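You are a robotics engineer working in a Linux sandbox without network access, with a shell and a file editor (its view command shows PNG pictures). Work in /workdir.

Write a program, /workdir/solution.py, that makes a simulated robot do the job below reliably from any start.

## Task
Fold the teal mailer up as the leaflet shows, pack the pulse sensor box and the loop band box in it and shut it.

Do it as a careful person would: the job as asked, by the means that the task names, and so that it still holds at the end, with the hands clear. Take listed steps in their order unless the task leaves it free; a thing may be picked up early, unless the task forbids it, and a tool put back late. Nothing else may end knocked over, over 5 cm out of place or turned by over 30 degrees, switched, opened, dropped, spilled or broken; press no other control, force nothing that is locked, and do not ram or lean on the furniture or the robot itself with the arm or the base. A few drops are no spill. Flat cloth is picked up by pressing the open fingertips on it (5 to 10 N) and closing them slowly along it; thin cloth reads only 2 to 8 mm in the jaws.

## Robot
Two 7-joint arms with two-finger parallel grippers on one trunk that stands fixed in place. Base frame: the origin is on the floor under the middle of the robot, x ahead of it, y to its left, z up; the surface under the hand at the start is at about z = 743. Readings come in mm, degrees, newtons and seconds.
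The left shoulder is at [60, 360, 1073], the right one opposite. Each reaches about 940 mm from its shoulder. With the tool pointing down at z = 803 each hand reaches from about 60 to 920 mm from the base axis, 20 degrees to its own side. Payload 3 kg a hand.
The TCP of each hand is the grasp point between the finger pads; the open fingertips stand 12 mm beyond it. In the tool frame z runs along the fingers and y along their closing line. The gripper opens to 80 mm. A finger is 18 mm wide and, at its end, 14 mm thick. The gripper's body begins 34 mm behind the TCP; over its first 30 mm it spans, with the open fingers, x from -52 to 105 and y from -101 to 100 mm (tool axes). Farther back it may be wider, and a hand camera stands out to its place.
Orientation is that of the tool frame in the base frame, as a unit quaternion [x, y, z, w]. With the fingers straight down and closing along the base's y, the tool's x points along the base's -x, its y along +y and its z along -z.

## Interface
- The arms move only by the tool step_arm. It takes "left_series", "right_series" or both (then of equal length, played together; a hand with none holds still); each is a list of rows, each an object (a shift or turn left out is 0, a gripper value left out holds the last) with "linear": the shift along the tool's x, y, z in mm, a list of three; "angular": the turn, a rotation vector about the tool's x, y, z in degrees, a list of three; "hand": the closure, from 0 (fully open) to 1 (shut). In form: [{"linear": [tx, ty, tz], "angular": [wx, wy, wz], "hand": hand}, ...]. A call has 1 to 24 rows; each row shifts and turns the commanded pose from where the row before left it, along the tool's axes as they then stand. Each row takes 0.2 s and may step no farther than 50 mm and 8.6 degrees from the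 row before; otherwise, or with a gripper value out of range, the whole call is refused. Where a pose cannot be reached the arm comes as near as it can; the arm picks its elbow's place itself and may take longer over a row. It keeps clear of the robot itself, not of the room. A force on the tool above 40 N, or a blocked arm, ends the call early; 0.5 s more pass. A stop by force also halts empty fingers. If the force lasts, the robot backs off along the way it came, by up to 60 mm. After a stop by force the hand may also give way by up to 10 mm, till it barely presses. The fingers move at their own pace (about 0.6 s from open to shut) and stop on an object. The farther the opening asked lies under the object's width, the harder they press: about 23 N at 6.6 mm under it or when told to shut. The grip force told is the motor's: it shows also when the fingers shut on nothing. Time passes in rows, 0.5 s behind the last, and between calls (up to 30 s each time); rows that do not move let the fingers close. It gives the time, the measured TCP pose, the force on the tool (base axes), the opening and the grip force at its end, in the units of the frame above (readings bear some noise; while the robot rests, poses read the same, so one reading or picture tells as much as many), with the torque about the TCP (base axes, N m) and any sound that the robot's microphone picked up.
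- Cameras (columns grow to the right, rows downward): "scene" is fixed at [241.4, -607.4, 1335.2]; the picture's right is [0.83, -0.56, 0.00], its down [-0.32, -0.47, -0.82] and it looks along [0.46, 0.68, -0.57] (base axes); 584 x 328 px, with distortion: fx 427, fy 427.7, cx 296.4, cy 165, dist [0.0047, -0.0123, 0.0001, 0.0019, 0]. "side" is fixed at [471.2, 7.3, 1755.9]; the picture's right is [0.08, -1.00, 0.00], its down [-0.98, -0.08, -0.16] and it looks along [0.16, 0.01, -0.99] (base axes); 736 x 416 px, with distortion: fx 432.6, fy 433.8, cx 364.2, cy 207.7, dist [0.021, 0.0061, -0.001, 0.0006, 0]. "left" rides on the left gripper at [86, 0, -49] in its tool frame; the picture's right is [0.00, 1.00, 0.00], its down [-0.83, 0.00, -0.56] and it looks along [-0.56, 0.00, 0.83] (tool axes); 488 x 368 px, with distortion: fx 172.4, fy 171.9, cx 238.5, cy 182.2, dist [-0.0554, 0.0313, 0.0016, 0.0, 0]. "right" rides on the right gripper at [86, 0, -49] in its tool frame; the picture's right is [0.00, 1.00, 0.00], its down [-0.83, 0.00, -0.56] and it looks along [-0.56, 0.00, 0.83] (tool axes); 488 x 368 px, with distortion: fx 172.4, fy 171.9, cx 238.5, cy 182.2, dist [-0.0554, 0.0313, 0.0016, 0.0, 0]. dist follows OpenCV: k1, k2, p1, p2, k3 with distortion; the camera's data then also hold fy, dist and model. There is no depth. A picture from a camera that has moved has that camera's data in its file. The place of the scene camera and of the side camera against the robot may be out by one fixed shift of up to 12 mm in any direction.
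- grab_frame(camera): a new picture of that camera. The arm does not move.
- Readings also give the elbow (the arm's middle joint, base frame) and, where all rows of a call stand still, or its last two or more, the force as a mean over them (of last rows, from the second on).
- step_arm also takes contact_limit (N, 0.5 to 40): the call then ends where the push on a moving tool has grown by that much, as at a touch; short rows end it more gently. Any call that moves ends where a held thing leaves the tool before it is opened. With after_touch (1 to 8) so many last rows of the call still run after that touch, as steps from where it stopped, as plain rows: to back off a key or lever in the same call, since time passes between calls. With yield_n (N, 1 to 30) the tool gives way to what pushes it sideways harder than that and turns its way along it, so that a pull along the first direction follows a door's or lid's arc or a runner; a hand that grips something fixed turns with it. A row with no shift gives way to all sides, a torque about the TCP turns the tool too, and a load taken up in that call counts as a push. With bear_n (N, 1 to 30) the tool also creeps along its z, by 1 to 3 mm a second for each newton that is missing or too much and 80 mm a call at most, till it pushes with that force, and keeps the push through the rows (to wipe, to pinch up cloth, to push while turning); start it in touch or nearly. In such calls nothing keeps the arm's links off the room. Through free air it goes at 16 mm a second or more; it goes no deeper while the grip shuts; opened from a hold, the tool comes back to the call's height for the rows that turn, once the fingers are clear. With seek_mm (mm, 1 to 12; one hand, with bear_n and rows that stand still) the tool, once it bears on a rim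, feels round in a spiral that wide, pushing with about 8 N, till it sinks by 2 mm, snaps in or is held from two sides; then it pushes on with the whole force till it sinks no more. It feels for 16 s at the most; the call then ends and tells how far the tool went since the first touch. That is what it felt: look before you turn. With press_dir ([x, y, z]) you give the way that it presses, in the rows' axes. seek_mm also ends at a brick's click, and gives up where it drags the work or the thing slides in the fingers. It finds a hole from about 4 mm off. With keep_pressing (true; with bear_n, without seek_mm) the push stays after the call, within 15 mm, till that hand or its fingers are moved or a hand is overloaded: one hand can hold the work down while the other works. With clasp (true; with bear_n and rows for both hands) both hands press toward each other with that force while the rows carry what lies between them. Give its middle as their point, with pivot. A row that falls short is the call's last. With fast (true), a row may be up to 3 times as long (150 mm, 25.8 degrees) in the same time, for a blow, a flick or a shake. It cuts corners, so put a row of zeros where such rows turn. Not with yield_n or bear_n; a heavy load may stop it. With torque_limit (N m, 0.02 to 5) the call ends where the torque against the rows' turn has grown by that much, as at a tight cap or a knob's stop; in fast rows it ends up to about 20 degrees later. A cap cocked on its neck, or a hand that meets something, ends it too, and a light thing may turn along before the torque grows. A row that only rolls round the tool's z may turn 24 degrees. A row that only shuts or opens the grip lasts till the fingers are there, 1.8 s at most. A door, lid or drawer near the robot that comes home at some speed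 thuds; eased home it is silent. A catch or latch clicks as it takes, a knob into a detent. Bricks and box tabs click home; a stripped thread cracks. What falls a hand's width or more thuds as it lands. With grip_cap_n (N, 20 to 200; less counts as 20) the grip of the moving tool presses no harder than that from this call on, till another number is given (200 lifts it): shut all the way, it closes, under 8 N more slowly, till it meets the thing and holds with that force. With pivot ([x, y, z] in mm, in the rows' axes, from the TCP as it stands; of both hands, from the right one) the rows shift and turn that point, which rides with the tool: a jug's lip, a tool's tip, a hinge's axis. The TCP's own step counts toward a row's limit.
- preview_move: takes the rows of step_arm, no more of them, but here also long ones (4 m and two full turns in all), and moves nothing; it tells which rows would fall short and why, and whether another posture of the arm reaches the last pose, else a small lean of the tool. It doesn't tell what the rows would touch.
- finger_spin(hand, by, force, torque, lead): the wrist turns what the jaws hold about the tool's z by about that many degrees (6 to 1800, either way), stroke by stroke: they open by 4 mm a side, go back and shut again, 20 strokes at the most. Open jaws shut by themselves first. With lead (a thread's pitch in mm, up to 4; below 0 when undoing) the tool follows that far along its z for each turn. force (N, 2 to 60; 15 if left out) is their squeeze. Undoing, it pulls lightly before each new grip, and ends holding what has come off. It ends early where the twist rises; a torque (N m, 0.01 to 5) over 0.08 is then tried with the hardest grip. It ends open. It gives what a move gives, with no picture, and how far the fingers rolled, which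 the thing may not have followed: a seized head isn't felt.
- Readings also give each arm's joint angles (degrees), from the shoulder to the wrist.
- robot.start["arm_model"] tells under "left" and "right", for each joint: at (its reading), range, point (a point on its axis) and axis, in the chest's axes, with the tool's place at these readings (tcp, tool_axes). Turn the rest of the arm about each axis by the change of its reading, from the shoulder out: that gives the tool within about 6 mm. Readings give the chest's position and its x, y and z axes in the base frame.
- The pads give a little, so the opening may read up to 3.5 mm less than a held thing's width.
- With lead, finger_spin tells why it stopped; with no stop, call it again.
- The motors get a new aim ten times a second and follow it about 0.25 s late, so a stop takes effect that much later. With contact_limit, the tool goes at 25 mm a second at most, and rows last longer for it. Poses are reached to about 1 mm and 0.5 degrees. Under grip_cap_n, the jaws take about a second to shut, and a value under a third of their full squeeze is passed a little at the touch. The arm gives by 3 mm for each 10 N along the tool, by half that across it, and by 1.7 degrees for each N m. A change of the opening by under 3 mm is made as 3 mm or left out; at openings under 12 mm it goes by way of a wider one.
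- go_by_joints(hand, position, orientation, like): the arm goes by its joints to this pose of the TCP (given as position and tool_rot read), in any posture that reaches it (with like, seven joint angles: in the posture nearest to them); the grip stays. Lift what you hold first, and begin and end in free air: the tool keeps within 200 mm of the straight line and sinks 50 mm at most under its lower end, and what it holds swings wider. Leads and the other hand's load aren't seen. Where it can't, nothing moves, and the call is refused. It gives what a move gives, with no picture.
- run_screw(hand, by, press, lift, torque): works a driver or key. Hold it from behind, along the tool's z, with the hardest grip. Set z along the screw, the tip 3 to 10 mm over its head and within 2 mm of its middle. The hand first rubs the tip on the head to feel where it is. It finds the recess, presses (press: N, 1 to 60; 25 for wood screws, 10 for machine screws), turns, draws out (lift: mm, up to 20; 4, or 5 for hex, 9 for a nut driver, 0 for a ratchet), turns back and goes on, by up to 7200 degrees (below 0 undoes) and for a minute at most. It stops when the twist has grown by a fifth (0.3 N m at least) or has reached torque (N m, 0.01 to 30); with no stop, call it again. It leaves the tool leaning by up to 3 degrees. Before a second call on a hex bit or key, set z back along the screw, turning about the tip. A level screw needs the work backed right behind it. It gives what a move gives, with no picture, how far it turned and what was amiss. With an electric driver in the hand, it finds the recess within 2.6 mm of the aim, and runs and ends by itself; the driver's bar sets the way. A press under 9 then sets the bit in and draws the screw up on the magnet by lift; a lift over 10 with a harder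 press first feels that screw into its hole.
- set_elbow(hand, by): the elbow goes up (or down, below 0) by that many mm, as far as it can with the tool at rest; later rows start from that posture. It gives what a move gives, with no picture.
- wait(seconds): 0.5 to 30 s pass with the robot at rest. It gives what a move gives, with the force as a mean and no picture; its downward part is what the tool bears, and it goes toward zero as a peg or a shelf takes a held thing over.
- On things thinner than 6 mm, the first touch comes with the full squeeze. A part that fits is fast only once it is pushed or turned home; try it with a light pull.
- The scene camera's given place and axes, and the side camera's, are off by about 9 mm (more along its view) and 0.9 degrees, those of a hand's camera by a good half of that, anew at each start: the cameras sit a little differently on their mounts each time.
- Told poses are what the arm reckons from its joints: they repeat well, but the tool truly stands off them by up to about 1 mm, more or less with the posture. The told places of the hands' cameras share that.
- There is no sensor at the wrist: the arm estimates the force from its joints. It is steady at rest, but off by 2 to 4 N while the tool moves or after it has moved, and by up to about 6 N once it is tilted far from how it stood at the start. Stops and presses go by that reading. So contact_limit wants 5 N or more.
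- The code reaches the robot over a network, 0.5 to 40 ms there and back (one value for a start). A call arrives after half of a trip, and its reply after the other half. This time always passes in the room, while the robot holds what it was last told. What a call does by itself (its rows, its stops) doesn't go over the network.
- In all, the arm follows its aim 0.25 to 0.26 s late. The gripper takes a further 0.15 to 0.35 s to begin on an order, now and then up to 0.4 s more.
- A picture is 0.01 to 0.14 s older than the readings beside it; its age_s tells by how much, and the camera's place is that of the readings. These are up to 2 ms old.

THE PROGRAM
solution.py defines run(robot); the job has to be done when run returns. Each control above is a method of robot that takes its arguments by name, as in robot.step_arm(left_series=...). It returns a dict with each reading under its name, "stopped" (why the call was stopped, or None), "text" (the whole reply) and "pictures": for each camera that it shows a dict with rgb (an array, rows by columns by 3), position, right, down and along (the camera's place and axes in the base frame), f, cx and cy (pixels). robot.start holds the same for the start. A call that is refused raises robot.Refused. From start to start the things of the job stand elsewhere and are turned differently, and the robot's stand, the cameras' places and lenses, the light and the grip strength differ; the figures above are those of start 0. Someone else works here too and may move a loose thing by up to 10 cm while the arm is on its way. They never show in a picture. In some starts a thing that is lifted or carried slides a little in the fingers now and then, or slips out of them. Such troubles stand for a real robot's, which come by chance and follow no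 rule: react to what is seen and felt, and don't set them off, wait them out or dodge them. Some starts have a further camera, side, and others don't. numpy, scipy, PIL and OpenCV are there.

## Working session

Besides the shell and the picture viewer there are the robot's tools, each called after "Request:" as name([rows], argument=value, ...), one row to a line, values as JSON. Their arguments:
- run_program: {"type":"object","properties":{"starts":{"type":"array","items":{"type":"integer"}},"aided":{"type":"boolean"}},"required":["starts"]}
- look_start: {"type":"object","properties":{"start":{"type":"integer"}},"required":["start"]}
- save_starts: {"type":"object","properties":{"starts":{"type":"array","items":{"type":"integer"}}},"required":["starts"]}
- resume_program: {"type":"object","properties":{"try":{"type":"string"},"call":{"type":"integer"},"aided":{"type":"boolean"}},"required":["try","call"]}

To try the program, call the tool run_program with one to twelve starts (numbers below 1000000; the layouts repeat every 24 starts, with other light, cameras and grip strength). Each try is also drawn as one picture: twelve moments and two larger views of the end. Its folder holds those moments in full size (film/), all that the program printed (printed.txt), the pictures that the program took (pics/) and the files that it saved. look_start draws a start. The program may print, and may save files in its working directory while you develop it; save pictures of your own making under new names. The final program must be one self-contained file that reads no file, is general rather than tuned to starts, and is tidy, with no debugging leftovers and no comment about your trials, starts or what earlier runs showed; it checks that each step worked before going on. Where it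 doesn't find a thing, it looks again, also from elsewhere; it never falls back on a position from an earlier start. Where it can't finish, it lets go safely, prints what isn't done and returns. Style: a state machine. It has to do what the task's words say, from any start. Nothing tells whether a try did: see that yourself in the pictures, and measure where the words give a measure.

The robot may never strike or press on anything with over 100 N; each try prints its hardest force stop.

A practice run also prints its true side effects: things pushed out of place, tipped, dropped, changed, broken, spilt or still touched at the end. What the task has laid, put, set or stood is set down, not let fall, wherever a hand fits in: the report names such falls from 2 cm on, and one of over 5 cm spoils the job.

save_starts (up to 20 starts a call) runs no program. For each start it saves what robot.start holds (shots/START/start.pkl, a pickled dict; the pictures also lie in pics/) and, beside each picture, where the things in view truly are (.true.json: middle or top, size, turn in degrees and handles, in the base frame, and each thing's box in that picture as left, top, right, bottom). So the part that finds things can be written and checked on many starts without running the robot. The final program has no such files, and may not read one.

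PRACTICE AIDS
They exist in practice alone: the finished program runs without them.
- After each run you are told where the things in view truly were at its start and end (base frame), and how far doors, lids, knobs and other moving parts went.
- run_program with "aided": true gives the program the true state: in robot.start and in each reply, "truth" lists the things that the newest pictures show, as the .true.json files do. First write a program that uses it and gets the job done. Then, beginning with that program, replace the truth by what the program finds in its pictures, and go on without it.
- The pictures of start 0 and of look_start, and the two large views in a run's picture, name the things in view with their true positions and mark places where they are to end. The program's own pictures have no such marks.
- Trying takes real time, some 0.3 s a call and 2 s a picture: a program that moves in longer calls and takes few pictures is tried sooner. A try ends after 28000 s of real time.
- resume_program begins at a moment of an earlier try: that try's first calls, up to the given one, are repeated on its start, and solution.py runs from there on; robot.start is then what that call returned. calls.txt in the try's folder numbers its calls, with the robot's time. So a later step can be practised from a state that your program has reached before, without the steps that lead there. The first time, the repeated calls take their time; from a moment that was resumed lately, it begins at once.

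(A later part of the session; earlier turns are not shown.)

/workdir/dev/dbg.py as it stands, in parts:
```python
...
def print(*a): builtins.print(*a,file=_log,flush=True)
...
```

```bash
cd /workdir && cat dev/model.py dev/eyes.py dev/job.py
```

```text
CARD = 3.0
WALL_V = 56.4       # creases of the front and back walls
LID_V = 117.8
TUCK_V = 227.4
END_V = 282.0
EAR_U = 95.0
WING_U = 87.0
SIDE_U = 98.2       # creases of a side flap: outer wall, wall top, inner wall
TOP_U = 159.3
INNER_U = 166.2
END_U = 225.0

Panel = namedtuple('Panel', 'parent crease outward outline')


def cut_blank():
    """The flat blank; each panel follows the one that it hangs on."""
    def box(u0, u1, v0, v1):
        return [(u0, v0), (u1, v0), (u1, v1), (u0, v1)]

    def add(name, parent, crease, outward, outline, side=1):
        mirror = np.array([side, 1.])
        panels[name] = Panel(parent, np.append(crease * mirror, CARD / 2),
                             np.append(outward * mirror, 0), outline * mirror)

    panels = {}
    corner = [(81, TUCK_V)] + [(61 + 20 * cos(a), END_V - 20 + 20 * sin(a)) for a in (0, 30, 60, 90)]
    ear = np.array([(EAR_U, 59.5), (146, 59.5), (146, 100), (121, 115.5), (EAR_U, 115.5)])
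    wing = [(WING_U, 121), (121, 145), (137.5, 168), (137.5, 202), (WING_U, 219)]
    add('floor', None, (0, 0), (0, 0), box(-SIDE_U, SIDE_U, -WALL_V, WALL_V))
    add('front wall', 'floor', (0, -WALL_V), (0, -1), box(-EAR_U, EAR_U, -117.3, -WALL_V))
    add('back wall', 'floor', (0, WALL_V), (0, 1), box(-EAR_U, EAR_U, WALL_V, LID_V))
    add('lid', 'back wall', (0, LID_V), (0, 1), box(-WING_U, WING_U, LID_V, TUCK_V))
    add('tuck flap', 'lid', (0, TUCK_V), (0, 1), corner + [(-u, v) for u, v in corner[::-1]])
    for side, name in HAND.items():
        add(name + ' front ear', 'front wall', (EAR_U, 0), (1, 0), ear * (1, -1), side)
        add(name + ' back ear', 'back wall', (EAR_U, 0), (1, 0), ear, side)
        add(name + ' lid wing', 'lid', (WING_U, 0), (1, 0), wing, side)
        add(name + ' outer wall', 'floor', (SIDE_U, 0), (1, 0), box(SIDE_U, TOP_U, -WALL_V, WALL_V), side)
        add(name + ' wall top', name + ' outer wall', (TOP_U, 0), (1, 0), box(TOP_U, INNER_U, -52, 52), side)
        add(name + ' inner wall', name + ' wall top', (INNER_U, 0), (1, 0), box(INNER_U, END_U, -50, 50), side)
    return panels


PANELS = cut_blank()


def fold(angles):
    """For each panel, the turn and shift that take it from the flat blank to its place."""
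    places = {None: (np.eye(3), np.zeros(3))}
    for name, panel in PANELS.items():
        R, t = places[panel.parent]
        turn = rot([panel.outward[1], -panel.outward[0], 0], angles.get(name, 0))
        places[name] = R @ turn, t + R @ (panel.crease - turn @ panel.crease)
    return places


def place_on(name, angles, point):
    """Where a point of the flat blank lies when the creases have these angles."""
    R, t = fold(angles)[name]
    return R @ point + t


class View:
    """A picture with its camera."""

    def __init__(self, picture):
        self.rgb = np.ascontiguousarray(picture['rgb'], np.uint8)
        self.position = np.array(picture['position'], float)
        self.axes = np.array([picture[key] for key in ('right', 'down', 'along')], float)
        self.lens = np.array([[picture['f'], 0, picture['cx']],
                              [0, picture.get('fy', picture['f']), picture['cy']], [0, 0, 1]])
        self.dist = np.array(picture.get('dist', np.zeros(5)), float)

    def pixels(self, points):
        d = (points - self.position) @ self.axes.T
        depth = np.maximum(d[..., 2], 1e-3)
        x, y = d[..., 0] / depth, d[..., 1] / depth
        k1, k2, p1, p2, k3 = self.dist
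        r2 = x * x + y * y
        gain = 1 + r2 * (k1 + r2 * (k2 + r2 * k3))
        bent = np.stack([x * gain + 2 * p1 * x * y + p2 * (r2 + 2 * x * x),
                         y * gain + 2 * p2 * x * y + p1 * (r2 + 2 * y * y)], -1)
        return np.where((r2 < 3.5)[..., None], bent * np.diag(self.lens)[:2] + self.lens[:2, 2], -99)

    def sample(self, image, grid):
        return cv2.remap(image, self.pixels(grid).astype(np.float32), None, cv2.INTER_LINEAR)


def table_edge(views, z):
    xs, ys = np.arange(300, 900, 2.), np.arange(-500, 501, 5.)
    grid = np.stack(np.broadcast_arrays(xs[:, None], ys, z), -1)
    votes = 0
    for view in views:
        top = cv2.GaussianBlur(view.sample(view.rgb, grid).astype(np.float32), (0, 0), 1)
        r, g, b = np.moveaxis(np.log(top + 4), -1, 0)
        warm = (r - b > 0.15) & (r > 4)
        ref = [np.median(c[150:][warm[150:]]) for c in (r - g, g - b, g)]
        table = (abs(r - g - ref[0]) < .08) & (abs(g - b - ref[1]) < .1) & (abs(g - ref[2]) < .35)
        off = ~table & (g - r < .25) & (top.sum(-1) > 0)
        votes = votes + (np.roll(table, -2, 0) & np.roll(table, -6, 0) & np.roll(off, 2, 0) & np.roll(off, 6, 0))
    votes = cv2.GaussianBlur(votes.astype(np.float32), (0, 0), 1)
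    return max((votes[np.round((x + k * ys - 300) / 2).astype(int), np.arange(len(ys))].sum(), x, k)
               for x in range(380, 640) for k in np.arange(-.15, .15, .005))[1:]


BOXES = {'pulse sensor box': (80, 50, 18), 'loop band box': (90, 48, 17)}
MIDDLE = np.array([0, 45, 0.])  # the flat blank lies within BLANK_RADIUS of this point
BLANK_RADIUS = 245
DRAG_SPOTS = [((-193, 0), (193, 0)), ((0, -87), (0, 255)), ((-120, -85), (110, 182)), ((120, -85), (-110, 182))]
HEEL = (-HALF_FINGER, 0, TIP)   # the lowest corner of a fingertip when the camera leans upward


def pad(finger, opening):
    """The lower edge of a finger's pad; finger is its side along the tool's y."""
    return 0, finger * opening / 2, TIP


def nail(finger, opening):
    """The lower edge of a finger's back."""
    return 0, finger * (opening / 2 + FINGER), TIP


class Job:
    def __init__(self, robot):
        self.robot = robot
        self.arms = Arms(robot)
        self.go, self.fly = self.arms.go, self.arms.fly
        self.room = Frame(0, 0, 740)
        self.frame = None
        self.angles = {}
        self.edge = None

    def view(self, camera):
        return View(self.robot.grab_frame(camera=camera)['pictures'][camera])

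    def edge_x(self, y):
        return self.edge[0] + self.edge[1] * y

    def rise(self, height, hands=HANDS):
        self.go({hand: self.arms.shifted(hand, [0, 0, max(0, height - self.room.local(self.arms.aim[hand].p)[2])])
                 for hand in hands})

    def survey(self):
        views = []
        for x, y, w, camera in ((700, 190, 260, 180), (600, 280, 280, 255)):
            self.go({hand: self.room.pose([x, -side * y, w], tool(-side * camera, 28, 180 - side * camera), opening=WIDE)
                     for hand, side in SIDE.items()})
            views += [self.view(hand) for hand in HANDS]
        self.view('scene')
        self.look()
        self.edge = table_edge(views, self.room.origin[2])
        return 'clear_space'

    def work_frame(self):
        y = -70
        return Frame(self.edge_x(y) + 85, y, self.room.origin[2], -90 - np.degrees(np.arctan(self.edge[1])))

    def clear_space(self):
        for name, size in BOXES.items():
            box = self.find_box(name)
            start, end = self.frame.world(MIDDLE), self.work_frame().world(MIDDLE)
            if min(np.linalg.norm(p - box.origin) for p in np.linspace(start, end, 9)) > BLANK_RADIUS + 130:
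                continue
            side = 1 if box.origin[1] < start[1] else -1
            hand = HAND[side]
            y = min(max(-side * start[1], -side * end[1]) + BLANK_RADIUS + 150, 580) * -side
            self.pick_box(hand, name, box)
            spot = Frame(self.edge_x(y) + 110, y, self.room.origin[2])
            self.go({hand: [spot.pose([0, 0, w], tool(180)) for w in (60, 16)]})
            self.go({hand: spot.pose([0, 0, 6], tool(180))}, speed=25)
            self.arms.grip(hand, WIDE)
            self.rise(80, [hand])
        return 'arrange'

    def pick_box(self, hand, name, box):
        R = tool(180 + wrap(box.yaw, 180) - box.yaw)
        self.go({hand: [box.pose([0, 0, w], R, opening=WIDE) for w in (90, 25)]})
        self.go({hand: box.pose([0, 0, 6], R)}, speed=50)
        self.arms.grip(hand, BOXES[name][1] - 4)
        self.arms.wait(0.5)
        self.rise(75, [hand])

    def plan_drag(self):
        """Spots to press on and the frames to drag the blank through."""
        now, goal = self.frame, self.work_frame()
        wanted = wrap(goal.yaw - now.yaw)
        stage = goal.world(MIDDLE) + [35, 0, 0]
        plans = []
        for pair in DRAG_SPOTS:
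            spots = sorted((np.append(spot, 0.) for spot in pair), key=lambda spot: -now.world(spot)[1])
            slant = heading(now.R @ (spots[0] - spots[1])) - 90
            turn = np.clip(slant + wanted, -42, 42) - slant
            route = [Frame(*(stage - rot([0, 0, 1], yaw) @ MIDDLE), yaw)
                     for yaw in now.yaw + np.linspace(0, turn, 2 + int(abs(turn) / 10))]
            if abs(wanted) < 15:
                route = []
            if pair is DRAG_SPOTS[0] and abs(turn - wanted) < 1:
                route.append(goal)
            inside = min(p[0] - self.edge_x(p[1]) for p in now.world(spots))
            if route:
                plans.append((abs(turn - wanted) + 3 * max(0, abs(slant) - 48) + 5 * max(0, 22 - inside)
                              + 3 * max(0, now.world(spots)[:, 0].max() - 735) - 10 * (route[-1] is goal), spots, route))
        return min(plans, key=lambda plan: plan[0])[1:]

    def arrange(self):
        goal = self.work_frame()
        miss = goal.local(self.frame.origin)
        if abs(miss[0]) < 30 and abs(miss[1]) < 7 and abs(wrap(self.frame.yaw - goal.yaw)) < 3:
            return 'raise_front'
        spots, route = self.plan_drag()

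        def poses(frames, w):
            return {hand: [self.room.pose([*frame.world(spot)[:2], w], tool(SIDE[hand] * 115, 20, -SIDE[hand] * 65), HEEL, 10)
                           for frame in frames] for hand, spot in zip(HANDS, spots)}
        self.go(poses([self.frame], 50))
        self.fly(poses([self.frame], 9), speed=100)
        self.go(poses([self.frame], 0), speed=8)
        self.go(poses(route, 0), speed=40)
        self.say('dragged')
        self.rise(80)
        self.look()
        self.say(f'aim {route[-1].origin.round()} {route[-1].yaw:.0f}')
        return 'arrange'

    def holder(self, side, w=-1.5, u=132, v=0, opening=60):
        return self.frame.pose([side * u, v, w], tool(90 + 90 * side, 38, 90 - 90 * side), HEEL, opening)

    def hold_flap(self, side, **where):
        hand = HAND[side]
        self.fly({hand: [self.holder(side, w, **where) for w in (90, 8)]})
        self.go({hand: self.holder(side, **where)}, speed=8)

    def raise_front(self):
        def fork(angle, opening, r=49):
            return self.frame.pose([20, -WALL_V - r * cos(angle), 1.5 + r * sin(angle)],
                                   tool(0, min(60, 70 - angle), -90), (0, 0, 0), opening)
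        self.hold_flap(-1)
        self.go({'right': [self.frame.pose([60, -150, 90], tool(0, 20, -90), opening=30), fork(0, 30, 90)]})
        self.go({'right': fork(0, 30)}, speed=60)
        self.go({'right': [fork(5, 22), fork(10, 13), fork(20, 13)]}, speed=30)
        self.say('forked')
        self.go({'right': [fork(a, 13) for a in between(20, 105, 8)]}, speed=100)
        self.say('turned')
        self.go({'right': [fork(a, 24) for a in between(105, 55, 4)] + [fork(60, 24, 100)]}, speed=100)
        self.look()
        return 'crease_front'

    def stand_by(self, side):
        hand = HAND[side]
        self.rise(110, [hand])
        self.fly({hand: self.frame.pose([side * 230, -40, 150], tool(90 + 110 * side, 25, 90 - 90 * side))})

    def press_crease(self, push):
        """Over-bend a wall and hold it there, so that it springs back to upright."""
        for first, last, seconds in ((135, 155, 8), (155, 163, 22)):
            self.go({'right': [push(a) for a in between(first, last, 2)]}, speed=12)
            self.arms.wait(seconds)
            self.say(f'held {last}')

    def crease_front(self):
        def push(angle):
            return self.frame.pose(place_on('front wall', {'front wall': angle}, (20, -WALL_V - 50, 0)),
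                                   tool(0), nail(-1, 0), 0)
        self.fly({'right': [self.frame.pose([20, -118, w], tool(0), nail(-1, 0), 0) for w in (90, 30)]})
        self.go({'right': [push(a) for a in np.linspace(50, 135, 6)]}, speed=80)
        self.press_crease(push)
        self.go({'right': [push(a) for a in between(160, 80, 4)]}, speed=100)
        self.rise(110, ['right'])
        self.look()
        return 'raise_back'

    def pry(self, hand, place, squeeze=4.5):
        """Lift a flat flap by its edge; place(gap, w) is the pose with the pad at that gap and height.

        Returns the gap at which the pad has truly met the edge.
        """
        self.fly({hand: [place(7, 100), place(7, 5)]})
        self.go({hand: place(6, -0.8)}, speed=5)
        self.say('down')
        self.go({hand: place(-squeeze, -0.8)}, speed=8)
        self.go({hand: place(-squeeze, 6)}, speed=5)
        self.say('pried')
        return -squeeze + self.arms.lag(hand) @ (place(1, 0).p - place(0, 0).p)

    def raise_back(self):
        def edge(gap, w):
            return self.frame.pose([81 + gap, 242, w], tool(-90, 3, 0), pad(-1, WIDE), WIDE)

        def roll(w, lean):
            return self.frame.pose([76 - lean / 20, 242, w], tool(-90, lean, 0), (0, -WIDE / 2, TIP - 1))
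        self.fly({'right': edge(30, 100)})
        self.hold_flap(-1, u=112, v=192, opening=0)
        self.pry('right', edge, 5)
        self.go({'right': [roll(16, 10), roll(22, 25)]}, speed=10, turn=15)
        self.say('rolled')
        self.go({'right': [roll(26, 40), roll(32, 55)]}, speed=15, turn=20)
        self.say('rolled')
        self.go({'right': self.behind_lid(12)}, speed=20)
        self.say('under')
        self.hold_floor()
        self.look()
        if self.angles['back wall'] < 3:
            raise Trouble('the back wall stays flat')
        self.go({'right': [self.behind_lid(a) for a in between(22, 80, 6)]}, speed=100)
        self.say('up')
        self.go({'right': [self.behind_lid(a) for a in between(80, 28, 5)]}, speed=120)
        self.rise(100, ['left'])
        self.view('side')
        self.look()
        return 'crease_back'

    def crease_back(self):
        def push(angle, r=50):
            u, aside, away = (np.interp(angle, (90, 112, 135), values) for values in
                              ((72, 66, 53), (55, 55, 0), (0, 20, 20)))
            return self.frame.pose(place_on('back wall', {'back wall': angle}, (u, WALL_V + r, 0)),
                                   rot([1, 0, 0], -away) @ tool(-90, aside, 0), (HALF_FINGER, -WIDE / 2 - FINGER, TIP))
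        self.hold_flap(-1, u=192)
        self.go({'right': [self.behind_lid(a) for a in np.linspace(28, 85, 6)]
                 + [push(a, 162) for a in np.linspace(95, 135, 6)]}, speed=100)
        self.say('over')
        self.go({'right': push(135)}, speed=50)
        self.say('slid')
        self.press_crease(push)
        self.go({'right': [push(140), push(135, 162)] + [push(a, 162) for a in between(135, 95, 5)]
                 + [self.behind_lid(80)]}, speed=100)
        self.go({'right': self.arms.shifted('right', self.frame.R @ [120, 0, 50])})
        self.view('side')
        self.look()
        return 'right_ears'

    def fold_ears(self, side):
        hand = HAND[side]

        def front(angle, up=0):
            place = place_on(hand + ' front ear', {'front wall': 92, hand + ' front ear': angle},
                             (side * (EAR_U + 40), -WALL_V - np.interp(angle, (10, 45, 85), (10, 22, 28)) - up, 0))
            corner = (np.interp(angle, (80, 100), (-HALF_FINGER, HALF_FINGER)),
                      side * (WIDE / 2 + np.interp(angle, (-10, 10), (0, FINGER))), TIP)
            return self.frame.pose(place, tool(-90, np.interp(angle, (30, 70), (32, 4)), -90), corner, WIDE)

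        def back(angle, out=0, up=0):
            camera, lean, r = (np.interp(angle, (-50, 0, 40, 80, 100, 145), values) for values in
                               ((0, -15, -35, -85, -90, -90), (38, 34, 32, 28, 26, 34), (45, 42, 42, 38, 37, 38)))
            place = place_on(hand + ' back ear', {'back wall': 92, hand + ' back ear': angle},
                             (side * (EAR_U + r), WALL_V + np.interp(angle, (-40, -10, 30, 75), (20, 10, 10, 36)), 0))
            place += side * out, 0, up
            corner = -HALF_FINGER * np.clip((angle + camera) / 10, -1, 1)
            camera = -90 + side * (camera + 90)
            return self.frame.pose(place, tool(camera, lean, camera), (corner, side * (WIDE / 2 + FINGER), TIP), WIDE)

        self.fly({hand: [front(-55, 70), front(-55)]})
        self.view(hand)
        self.say('front')
        self.go({hand: [front(a) for a in between(-55, 150, 10)]}, speed=50)
        self.arms.wait(15)
        self.say('held')
        self.go({hand: [front(a) for a in between(150, 90, 3)] + [front(90, 60)]}, speed=100)
        self.say('free')
        self.fly({hand: [back(40, 60, 30), back(-45, 40), back(-45, 6)]})
        self.view(hand)
        self.say('back')
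        self.go({hand: [back(a) for a in between(-45, 152, 10)]}, speed=50)
        self.arms.wait(15)
        self.say('held')
        self.go({hand: [back(a) for a in between(152, 90, 3)] + [back(90, 0, 40)]}, speed=100)
        self.view(hand)
        self.say('free')

    def right_ears(self):
        self.fold_ears(1)
        return 'left_ears'

    def left_ears(self):
        self.stand_by(-1)
        self.stand_by(1)
        self.look()
        self.hold_flap(1, u=140)
        self.fold_ears(-1)
        self.stand_by(-1)
        self.stand_by(1)
        self.view('side')
        self.look()
        return 'right_side'

    def hold_floor(self):
        def press(w):
            return self.frame.pose([-42, 0, w], tool(-90), opening=WIDE)
        self.rise(100, ['left'])
        self.fly({'left': [press(90), press(8)]})
        self.go({'left': press(-2)}, speed=8)

    def behind_lid(self, angle, lean=55, depth=18):
        """The right hand's outer finger under the side edge of the tuck flap."""
        place = place_on('back wall', {'back wall': angle}, (81, 248, 0))
        return self.frame.pose(place, tool(-90, lean, 0), (HALF_FINGER, -WIDE / 2, TIP - depth), WIDE)


def run(robot):
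    job, state = Job(robot), 'survey'
    while state:
        state = getattr(job, state)()
```

```bash
cd /workdir && cat dev/dbg.py dev/mk dev/log dev/rep dev/x2.py dev/chk.py; cat /tmp/t.py
```

```text
import pickle, base64, builtins, traceback, re
np.set_printoptions(suppress=True,linewidth=200)
_log=open('log.txt','w')
def print(*a): builtins.print(*a,file=_log,flush=True)
class Spy:
    def __init__(s,r): s.r=r; s.start=r.start; s.Refused=r.Refused; s.calls=0; s.T={}; s.seen={}; s.pics=[]; s.note(r.start)
    def note(s,r):
        for t in r.get('truth') or []: n=t['name'].replace('teal mailer ',''); s.T[n]=t; s.seen[n]=r.get('clock')
        s.clock=r.get('clock')
    def __getattr__(s,n):
        def f(**k):
            r=getattr(s.r,n)(**k)
            s.calls+=1
            if n!='preview_move': s.note(r)
            if n=='grab_frame': s.pics.append((s.calls,k['camera'],{a:b for a,b in r.items() if a!='truth'},dict(s.T)))
            if n in('step_arm','wait'):
                ex=[l for l in r['text'].split('\n') if not l.startswith(('left_','right_','clock','chest')) and 'joints allow' not in l and l.strip()]
                if ex: print('  !',s.calls,' | '.join(ex)[:200])
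            return r
        return f
AB={'front wall':'F','back wall':'B','lid':'L','tuck flap':'T'}
for a in HANDS:
    for b,c in (('front ear','f'),('back ear','b'),('outer wall','o'),('wall top','t'),('inner wall','i'),('lid wing','w')): AB[a+' '+b]=a[0]+c
LAG={}; ANG={}
def say(self,tag):
    T=self.robot.T; A=self.arms; out=[f'{self.robot.calls} {tag}']
    for h in HANDS:
        g=A.lag(h)@(self.frame or self.room).R
        if abs(g).max()>.7 and abs(g-LAG.get(h,0)).max()>.8: out.append(h[0]+'lag '+','.join(f'{x:.1f}' for x in g)); LAG[h]=g
        if abs(g).max()<=.7: LAG[h]=0
        if A.reply[h+'_grip_force']>1.5 and A.opening(h)>.2: out.append(f"{h[0]}grip {A.opening(h)}/{A.reply[h+'_grip_force']:.0f}N")
    if 'teal mailer' in T:
        m=T['teal mailer']; d=(self.frame or self.room).local(m['centre']); dy=wrap(m['yaw']-(self.frame or self.room).yaw)
        if abs(d[:2]).max()>1.2 or abs(dy)>.9 or m['tilt']: out.append(f"| moved {d[0]:.0f},{d[1]:.0f},{d[2]-2:.0f} y{dy:.0f} t{m['tilt']}")
        out.append('| '+' '.join(f"{AB[n]}{T[n]['now']:.0f}"+('' if self.robot.seen[n]==self.robot.clock else '?') for n in AB if n in T and abs(T[n]['now']-(0 if tag[0]=='=' else ANG.get(n,0)))>1.5))
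        ANG.update({n:T[n]['now'] for n in AB if n in T and abs(T[n]['now']-ANG.get(n,0))>1.5})
    print(*out)
Job.say=say
def true_look(self,*a,**k):
    m=self.robot.T['teal mailer']
    if self.frame is None: self.room=Frame(0,0,m['foot_top_z'][0])
    self.frame=Frame(*m['centre'][:2],self.room.origin[2],m['yaw'])
    self.angles={n:self.robot.T[n]['now'] if n in self.robot.T else 0 for n in AB}
def true_box(self,n): t=self.robot.T[n]; return Frame(*t['centre'][:2],self.room.origin[2],t['yaw'])
if OPT.get('truth','1')=='1': Job.look=true_look; Job.find_box=true_box
def run(robot):
    spy=Spy(robot); job=Job(spy); state='survey'; count={}
    skip=('robot','arms','go','fly')
    if MEM:
        m=pickle.loads(base64.b64decode(MEM)); state=OPT.get('state',m['state']); spy.calls=m['calls']
        for k,v in m['job'].items(): setattr(job,k,Frame(*v[1]) if isinstance(v,tuple) and len(v)==2 and str(v[0])=='F' else v)
        job.arms.aim={h:Pose(*p) for h,p in m['aim'].items()}
        spy.T={**m['T'],**spy.T}; spy.seen={**{n:None for n in m['T']},**spy.seen}
    try:
        while state:
            count[state]=count.get(state,0)+1
            pickle.dump(dict(state=state,calls=spy.calls,T=spy.T,aim={h:tuple(p) for h,p in job.arms.aim.items()},job={k:('F',(*v.origin,v.yaw)) if isinstance(v,Frame) else v for k,v in vars(job).items() if k not in skip}),open(f'mem_{state}{count[state] if count[state]>1 else ""}.pkl','wb'))
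            job.say(f"== {state} t={job.arms.reply['clock']:.0f}"+(f' at {job.frame.origin[:2].round()} {job.frame.yaw:.0f}' if job.frame else ''))
            if state==OPT.get('stop') or count[state]>6 or not hasattr(job,state): break
            state=getattr(job,state)()
    except Exception as e:
        print(repr(e) if isinstance(e,Trouble) else traceback.format_exc()[-700:]); job.say('ABORT'); print(*[np.round(job.arms.reply[h+'_joint angles']) for h in HANDS])
    pickle.dump(spy.pics,open('pics.pkl','wb'))
#!/usr/bin/env python3
"""mk [exp.py] [RUN STATE] [stop=STATE] [truth=0]: build solution.py with the dev harness"""
import sys,pickle,base64
a=sys.argv[1:]; opt=dict(x.split('=') for x in a if '=' in x); a=[x for x in a if '=' not in x]
exp=[x for x in a if x.endswith('.py')]; a=[x for x in a if x not in exp]
R=lambda f:open('/workdir/dev/'+f).read()
src=R('core.py')+R('model.py')+R('eyes.py')+R('job.py')
if a!=['final']:
    mem=None
    if a:
        raw=open(f'/workdir/runs/{a[0]}/mem_{a[1]}.pkl','rb').read(); mem=base64.b64encode(raw); print('resume',a[0],'call',pickle.loads(raw)['calls'])
    src+=f'\nMEM={mem!r}\nOPT={opt!r}\n'+R('dbg.py')+''.join(map(R,exp))
compile(src,'s','exec'); open('/workdir/solution.py','w').write(src)
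#!/bin/bash
n=$(ls /workdir/runs | tail -1 | cut -c1-3)
for d in /workdir/runs/${n}_*; do echo "# $(basename $d)"; grep -E "${1:-.}" $d/log.txt | tail -${2:-200}; done
#!/usr/bin/env python3
"""rep FILE < blocks: 'old\n=====\nnew' replaces text; a block that is only a def replaces (or appends to class Job) that def; blocks are split by #####"""
import sys,re
f='/workdir/dev/'+sys.argv[1]; s=open(f).read()
for b in sys.stdin.read().rstrip('\n').split('\n#####\n'):
    if '\n=====' in b:
        o,n=b.split('\n====='); n=n[1:]
        if s.count(o)!=1: print('FAILED',s.count(o),o[:70]); continue
        s=s.replace(o,n)
    else:
        ind=re.match(' *',b)[0]
        for d in re.split(r'\n+(?=%sdef )'%ind,b):
            name=re.match(r' *def (\w+)',d)[1]
            m=re.search(r'^%sdef %s\(.*\n((%s .*|)\n)*'%(ind,name,ind),s,re.M)
            if m: s=s[:m.start()]+d.rstrip()+m[0][len(m[0].rstrip()):]+s[m.end():]
            elif ind: s=s.replace('\n\n\ndef run(','\n\n'+d.rstrip()+'\n\n\ndef run(')
            else: s+=d.rstrip()+'\n\n\n'
open(f,'w').write(s)
def right_ears(self):
    go=self.go
    def slow(p,**k):
        P=p.get('right')
        if isinstance(P,list) and len(P)==10:
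            for i,q in enumerate(P):
                go({'right':q},**k); self.say(f's{i}')
                if np.linalg.norm(self.frame.local(self.robot.T['teal mailer']['centre'])[:2])>12: self.view('right'); self.view('left'); raise Trouble('moved')
        else: go(p,**k)
    self.rise(30,['left']); self.hold_flap(-1,u=145)
    self.go=slow
    self.fold_ears(1)
Job.right_ears=right_ears
for f in ('core','model','eyes','job'): exec(open(f'/workdir/dev/{f}.py').read())
np.set_printoptions(suppress=True,linewidth=200,precision=1)
PTS={}
for n,p in PANELS.items():
    o=p.outline; g=np.mgrid[o[:,0].min():o[:,0].max():5,o[:,1].min():o[:,1].max():5].reshape(2,-1).T
    g=[q for q in g if cv2.pointPolygonTest(o.astype('f4'),tuple(map(float,q)),0)>0]
    e=[np.linspace(a,b,int(np.linalg.norm(a-b)/2)+2) for a,b in zip(o,np.roll(o,1,0))]
    g=np.vstack(e+g); PTS[n]=np.c_[g,np.full(len(g),1.5)]
def bx(q,lo,hi):
    d=np.maximum(np.array(lo)-q,q-np.array(hi)); return np.linalg.norm(np.maximum(d,0),axis=1)+np.minimum(d.max(1),0)
def sdf(q,o):
    y=abs(q[:,1])-o/2; th=np.interp(q[:,2],[-25,-5,12],[24,14.5,13.5]); f=np.c_[q[:,0],np.where(y>th/2,y-th+13.5,np.minimum(y,6.7)),q[:,2]]
    r=np.c_[np.hypot(q[:,0],q[:,1]),0*y,q[:,2]]
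    return dict(finger=bx(f,(-8.7,0,-34),(8.7,13.5,12.3)),body=np.minimum(bx(q,(-18,-97,-105),(18,97,-34)),bx(q,(-21,-102,-105),(21,102,-41))),
      block=bx(q,(-52,-17,-79),(0,17,-44)),cam=np.minimum(bx(q,(76,-14,-84),(107,14,-50)),bx(q,(20,-8,-98),(80,8,-68))),link=bx(r,(-43,-99,-297),(44,99,-105)))
def clear(angles,pose,o=None):
    pl=fold(angles); best={}
    for n in PANELS:
        R,t=pl[n]; q=(PTS[n]@R.T+t-pose.p)@pose.R
        for k,d in sdf(q,pose.opening if o is None else o).items(): best[k,n]=d.min()
    c=np.array([(95,14,-50),(95,-14,-50),(107,0,-71),*[(a,b,z) for a in(-21,21) for b in(-100,100) for z in(-38,-105)],(-52,0,-44)])
    best['body','table']=(c@pose.R.T+pose.p)[:,2].min()
    return best
def show(tag,angles,pose,lim=10):
    b=clear(angles,pose); print(tag,'; '.join(f'{k[0]}-{k[1]} {d:.0f}' for k,d in sorted(b.items(),key=lambda x:x[1]) if d<lim).replace('right ','r ').replace('left ','l '))
O=Frame(0,0,0)
exec(open('/workdir/dev/chk.py').read())
j=Job.__new__(Job); j.frame=O; P=[]
j.go=j.fly=lambda p,**k:P.append(p['right']); j.view=j.say=j.look=lambda *a:0; j.hold_flap=lambda *a,**k:0
class A_: wait=shifted=lambda *a:0
j.arms=A_(); j.fold_ears(1)
A={'front wall':92,'back wall':92,'right back ear':-35}
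for n,path,end in(('front',P[1],150),('back',P[4],152)):
    for a,p in zip(between(-55 if n=='front' else -45,end,10),path): A[f'right {n} ear']=a; show(f'{a:.0f}',A,p,6)
    A[f'right {n} ear']=85
P.clear(); j.crease_back()
for a,p in zip([*np.linspace(28,85,6),*np.linspace(95,135,6),135],P[0]+[P[1]]): show(f'{a:.0f}',{'front wall':94,'back wall':a},p._replace(opening=80),8)
```

View /workdir/start0/pics/000_side.png

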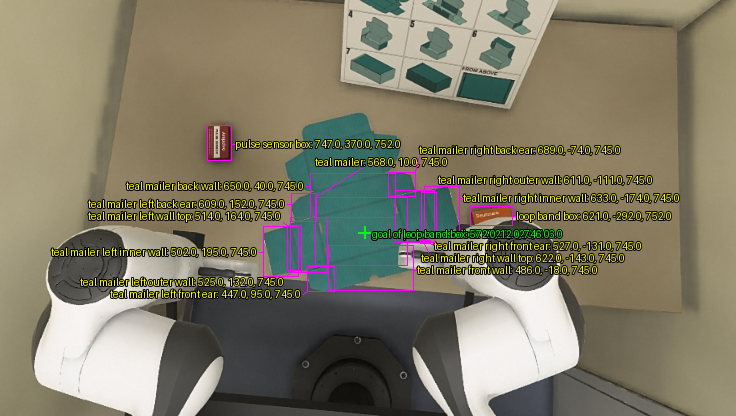

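```bash
cd /workdir && dev/log && ls runs/038_start0 runs/038_start0/film && cat runs/036_start0/log.txt runs/037_start0/log.txt && cat start0/pics/000_side.true.json 2>/dev/null | head -150; ls start0 start0/pics shots | head -50
```

```text
# 038_start0
53 == raise_back t=109 at [540. -68.] -87 llag 0.0,2.0,7.2 | F94 lf-35 rf-35
58 down llag 0.5,0.1,4.9 rlag 0.6,1.5,1.3 | moved 1,1,0 y-1 t0 | 
60 pried llag -2.8,0.4,4.8 rlag 4.9,1.9,-1.6 | moved -2,1,2 y-1 t1 | 
61 rolled rlag 4.9,2.0,0.1 | moved -3,2,12 y-1 t7 | lb7 lo7 lw7
62 rolled llag -1.9,0.9,4.9 | moved -1,3,0 y0 t0 | lb1 lo0 lw-0
63 under | moved -1,3,0 y0 t0 | 
Trouble('the back wall stays flat')
66 ABORT llag 0.3,0.6,5.3 | 
[ 36.  40.   3. 110.  -4.  29.  45.] [-18.  74.  45.  67.  16.  51. -14.]
runs/038_start0:
calls.txt
film
film.png
log.txt
mem_raise_back.pkl
pics.pkl
printed.txt
solution.py

runs/038_start0/film:
00_108s.png
01_108s.png
02_116s.png
03_116s.png
04_116s.png
05_123s.png
06_123s.png
07_130s.png
08_130s.png
09_130s.png
10_137s.png
11_137s.png
53 == raise_back t=109 at [540. -68.] -87 llag 0.0,2.0,7.2 | F94 lf-35 rf-35
59 down llag 0.9,0.4,5.3 rlag 1.0,0.6,1.5 | 
61 pried | moved -1,1,0 y1 t0 | 
62 rolled | moved -1,1,0 y1 t0 | 
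63 rolled rlag 0.4,0.3,1.0 | moved -1,1,0 y1 t0 | 
64 under | moved -1,1,0 y1 t0 | 
65 up | moved -1,1,0 y1 t0 | 
68 == crease_back t=140 at [541. -67.] -86 | F94 lf-35 rf-35
71 over llag 0.0,0.3,4.8 rlag -0.1,0.8,1.1 | 
72 slid | 
74 held 155 | 
76 held 163 | 
79 == right_ears t=194 at [541. -67.] -86 rlag 1.3,1.4,1.1 | F94 lf-35 rf-35?
81 front | 
83 held llag -4.9,2.5,4.6 rlag 7.0,1.7,1.5 | moved -35,26,7 y5 t4 | F100 lb4 lo4 rf41 ro-7
84 free llag -2.1,1.9,4.9 rlag 0.1,1.3,-0.6 | moved -35,33,0 y7 t0 | F95 lb1 lo0 rf13 ro-0
86 back | moved -34,32,0 y7 t0 | 
88 held llag -1.9,0.7,5.0 rlag 0.2,1.0,1.4 | moved -35,20,0 y3 t0 | F91 rf104
90 free llag -1.0,0.8,4.8 rlag -1.5,1.3,0.3 | moved -33,17,0 y2 t0 | F87 rf60
90 == left_ears t=248 at [541. -67.] -86 | moved -33,17,0 y2 t0 | F87 lf-35 rf60
  ! 94 right hand out of reach, approached as far as the arm can: row 6 (row 6: joint 5, 6 at its end (1 is at the shoulder); short by 7.0 mm and 6.0 degrees)
Trouble('a move ended early: out of reach')
94 ABORT | moved -33,17,0 y2 t0 | 
[  3.   2.  19. 147.  49.  30.  53.] [ -17.   30.   32.  111.  164.  -33. -129.]
53 == raise_back t=109 at [540. -68.] -87 llag 0.0,2.0,7.2 | F94 lf-35 rf-35
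59 down llag 0.9,0.4,5.3 rlag 1.0,0.6,1.5 | 
61 pried rlag 0.7,0.1,0.2 | moved -2,2,0 y2 t0 | 
62 rolled llag 0.3,1.2,5.3 | moved -2,2,0 y2 t0 | 
63 rolled rlag -0.1,-0.2,1.2 | moved -2,2,0 y2 t0 | 
64 under rlag 1.5,0.2,0.6 | moved -2,2,0 y2 t0 | 
Trouble('the back wall stays flat')
64 ABORT | 
[ 33.  41.   6. 110.  -8.  29.  48.] [-20.  69.  46.  74.  17.  49. -14.]
shots:
0
1
10
11
12
13
14
15
16
17
18
19
2
20
21
22
23
3
4
5
6
7
8
9

start0:
pics

start0/pics:
000_left.json
000_left.png
000_right.json
000_right.png
000_scene.json
000_scene.png
000_side.json
000_side.png
```

View /workdir/runs/038_start0/film.png

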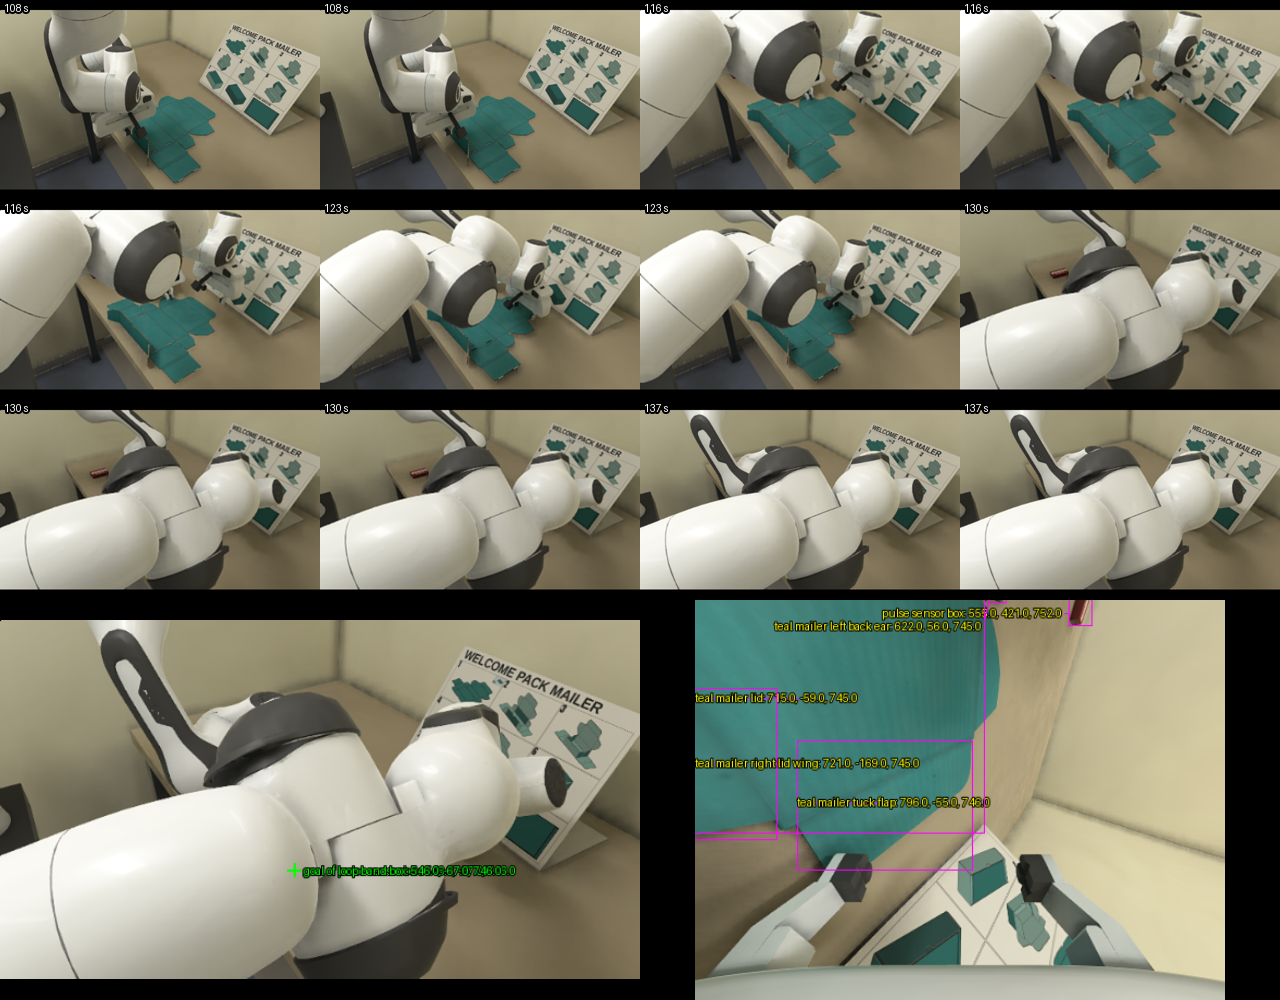

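```bash
cd /workdir && ls shots/0 shots/0/pics && python3 -c "
import json
d=json.load(open('shots/0/pics/000_side.true.json'))
for t in (d if isinstance(d,list) else d.get('things',d)): print(t)
" | cut -c1-420
```

```text
shots/0:
pics
start.pkl

shots/0/pics:
000_left.json
000_left.png
000_left.true.json
000_right.json
000_right.png
000_right.true.json
000_scene.json
000_scene.png
000_scene.true.json
000_side.json
000_side.png
000_side.true.json
{'name': 'teal mailer', 'centre': [568.0, 10.0, 745.0], 'size': [196.0, 113.0, 3.0], 'yaw': -70.0, 'tilt': 0, 'foot_top_z': [743.0, 746.0], 'box': [315, 197, 407, 265]}
{'name': 'pulse sensor box', 'centre': [747.0, 370.0, 752.0], 'size': [80.0, 50.0, 18.0], 'yaw': -172.0, 'tilt': 0, 'foot_top_z': [743.0, 761.0], 'box': [207, 125, 231, 160]}
{'name': 'teal mailer inside', 'top': [572.0, 12.0, 746.0], 'size': [152.0, 86.0], 'yaw': -70.0}
{'name': 'loop band box', 'centre': [621.0, -292.0, 752.0], 'size': [90.0, 48.0, 17.0], 'yaw': -76.0, 'tilt': 0, 'foot_top_z': [743.0, 760.0], 'box': [470, 206, 512, 225]}
{'name': 'teal mailer right front ear', 'centre': [527.0, -131.0, 745.0], 'handles': [[537.0, -148.0, 745.0]], 'moves': 'turns', 'axis': [-0.94, -0.33, 0.0], 'pivot': [517.0, -108.0, 745.0], 'now': -0.0, 'shut_open': [90.0, 0.0], 'box': [420, 240, 430, 243]}
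{'name': 'teal mailer right outer wall', 'centre': [611.0, -111.0, 745.0], 'moves': 'turns', 'axis': [-0.94, -0.33, 0.0], 'pivot': [601.0, -82.0, 745.0], 'now': -0.0, 'shut_open': [90.0, 0.0], 'box': [395, 190, 434, 242]}
{'name': 'teal mailer right wall top', 'centre': [622.0, -143.0, 745.0], 'moves': 'turns', 'axis': [-0.94, -0.33, 0.0], 'pivot': [621.0, -140.0, 745.0], 'now': 0.0, 'shut_open': [90.0, 0.0], 'box': [421, 192, 436, 236]}
{'name': 'teal mailer left inner wall', 'centre': [502.0, 195.0, 745.0], 'handles': [[495.0, 216.0, 745.0]], 'moves': 'turns', 'axis': [0.94, 0.33, 0.0], 'pivot': [512.0, 167.0, 745.0], 'now': 0.0, 'shut_open': [90.0, 0.0], 'box': [263, 226, 298, 276]}
{'name': 'teal mailer right inner wall', 'centre': [633.0, -174.0, 745.0], 'handles': [[641.0, -195.0, 745.0]], 'moves': 'turns', 'axis': [-0.94, -0.33, 0.0], 'pivot': [623.0, -146.0, 745.0], 'now': 0.0, 'shut_open': [90.0, 0.0], 'box': [424, 186, 459, 235]}
{'name': 'teal mailer front wall', 'centre': [486.0, -18.0, 745.0], 'moves': 'turns', 'axis': [-0.33, 0.94, 0.0], 'pivot': [515.0, -8.0, 745.0], 'now': 0.0, 'shut_open': [90.0, 0.0], 'box': [328, 245, 413, 290]}
{'name': 'teal mailer left wall top', 'centre': [514.0, 164.0, 745.0], 'moves': 'turns', 'axis': [0.94, 0.33, 0.0], 'pivot': [515.0, 161.0, 745.0], 'now': 0.0, 'shut_open': [90.0, 0.0], 'box': [287, 225, 301, 270]}
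{'name': 'teal mailer left outer wall', 'centre': [525.0, 132.0, 745.0], 'moves': 'turns', 'axis': [0.94, 0.33, 0.0], 'pivot': [535.0, 103.0, 745.0], 'now': -0.0, 'shut_open': [90.0, 0.0], 'box': [290, 217, 327, 272]}
{'name': 'teal mailer left front ear', 'centre': [447.0, 95.0, 745.0], 'handles': [[444.0, 115.0, 745.0]], 'moves': 'turns', 'axis': [0.94, 0.33, 0.0], 'pivot': [454.0, 71.0, 745.0], 'now': -0.0, 'shut_open': [90.0, 0.0], 'box': [307, 266, 334, 291]}
{'name': 'teal mailer right back ear', 'centre': [689.0, -74.0, 745.0], 'handles': [[692.0, -94.0, 745.0]], 'moves': 'turns', 'axis': [-0.94, -0.33, 0.0], 'pivot': [682.0, -50.0, 745.0], 'now': 0.0, 'shut_open': [90.0, 0.0], 'box': [388, 172, 415, 196]}
{'name': 'teal mailer left back ear', 'centre': [609.0, 152.0, 745.0], 'handles': [[598.0, 169.0, 745.0]], 'moves': 'turns', 'axis': [0.94, 0.33, 0.0], 'pivot': [619.0, 129.0, 745.0], 'now': 0.0, 'shut_open': [90.0, 0.0], 'box': [291, 193, 316, 221]}
{'name': 'teal mailer back wall', 'centre': [650.0, 40.0, 745.0], 'moves': 'turns', 'axis': [0.33, -0.94, 0.0], 'pivot': [621.0, 29.0, 745.0], 'now': -0.0, 'shut_open': [90.0, 0.0], 'box': [310, 173, 395, 217]}
```

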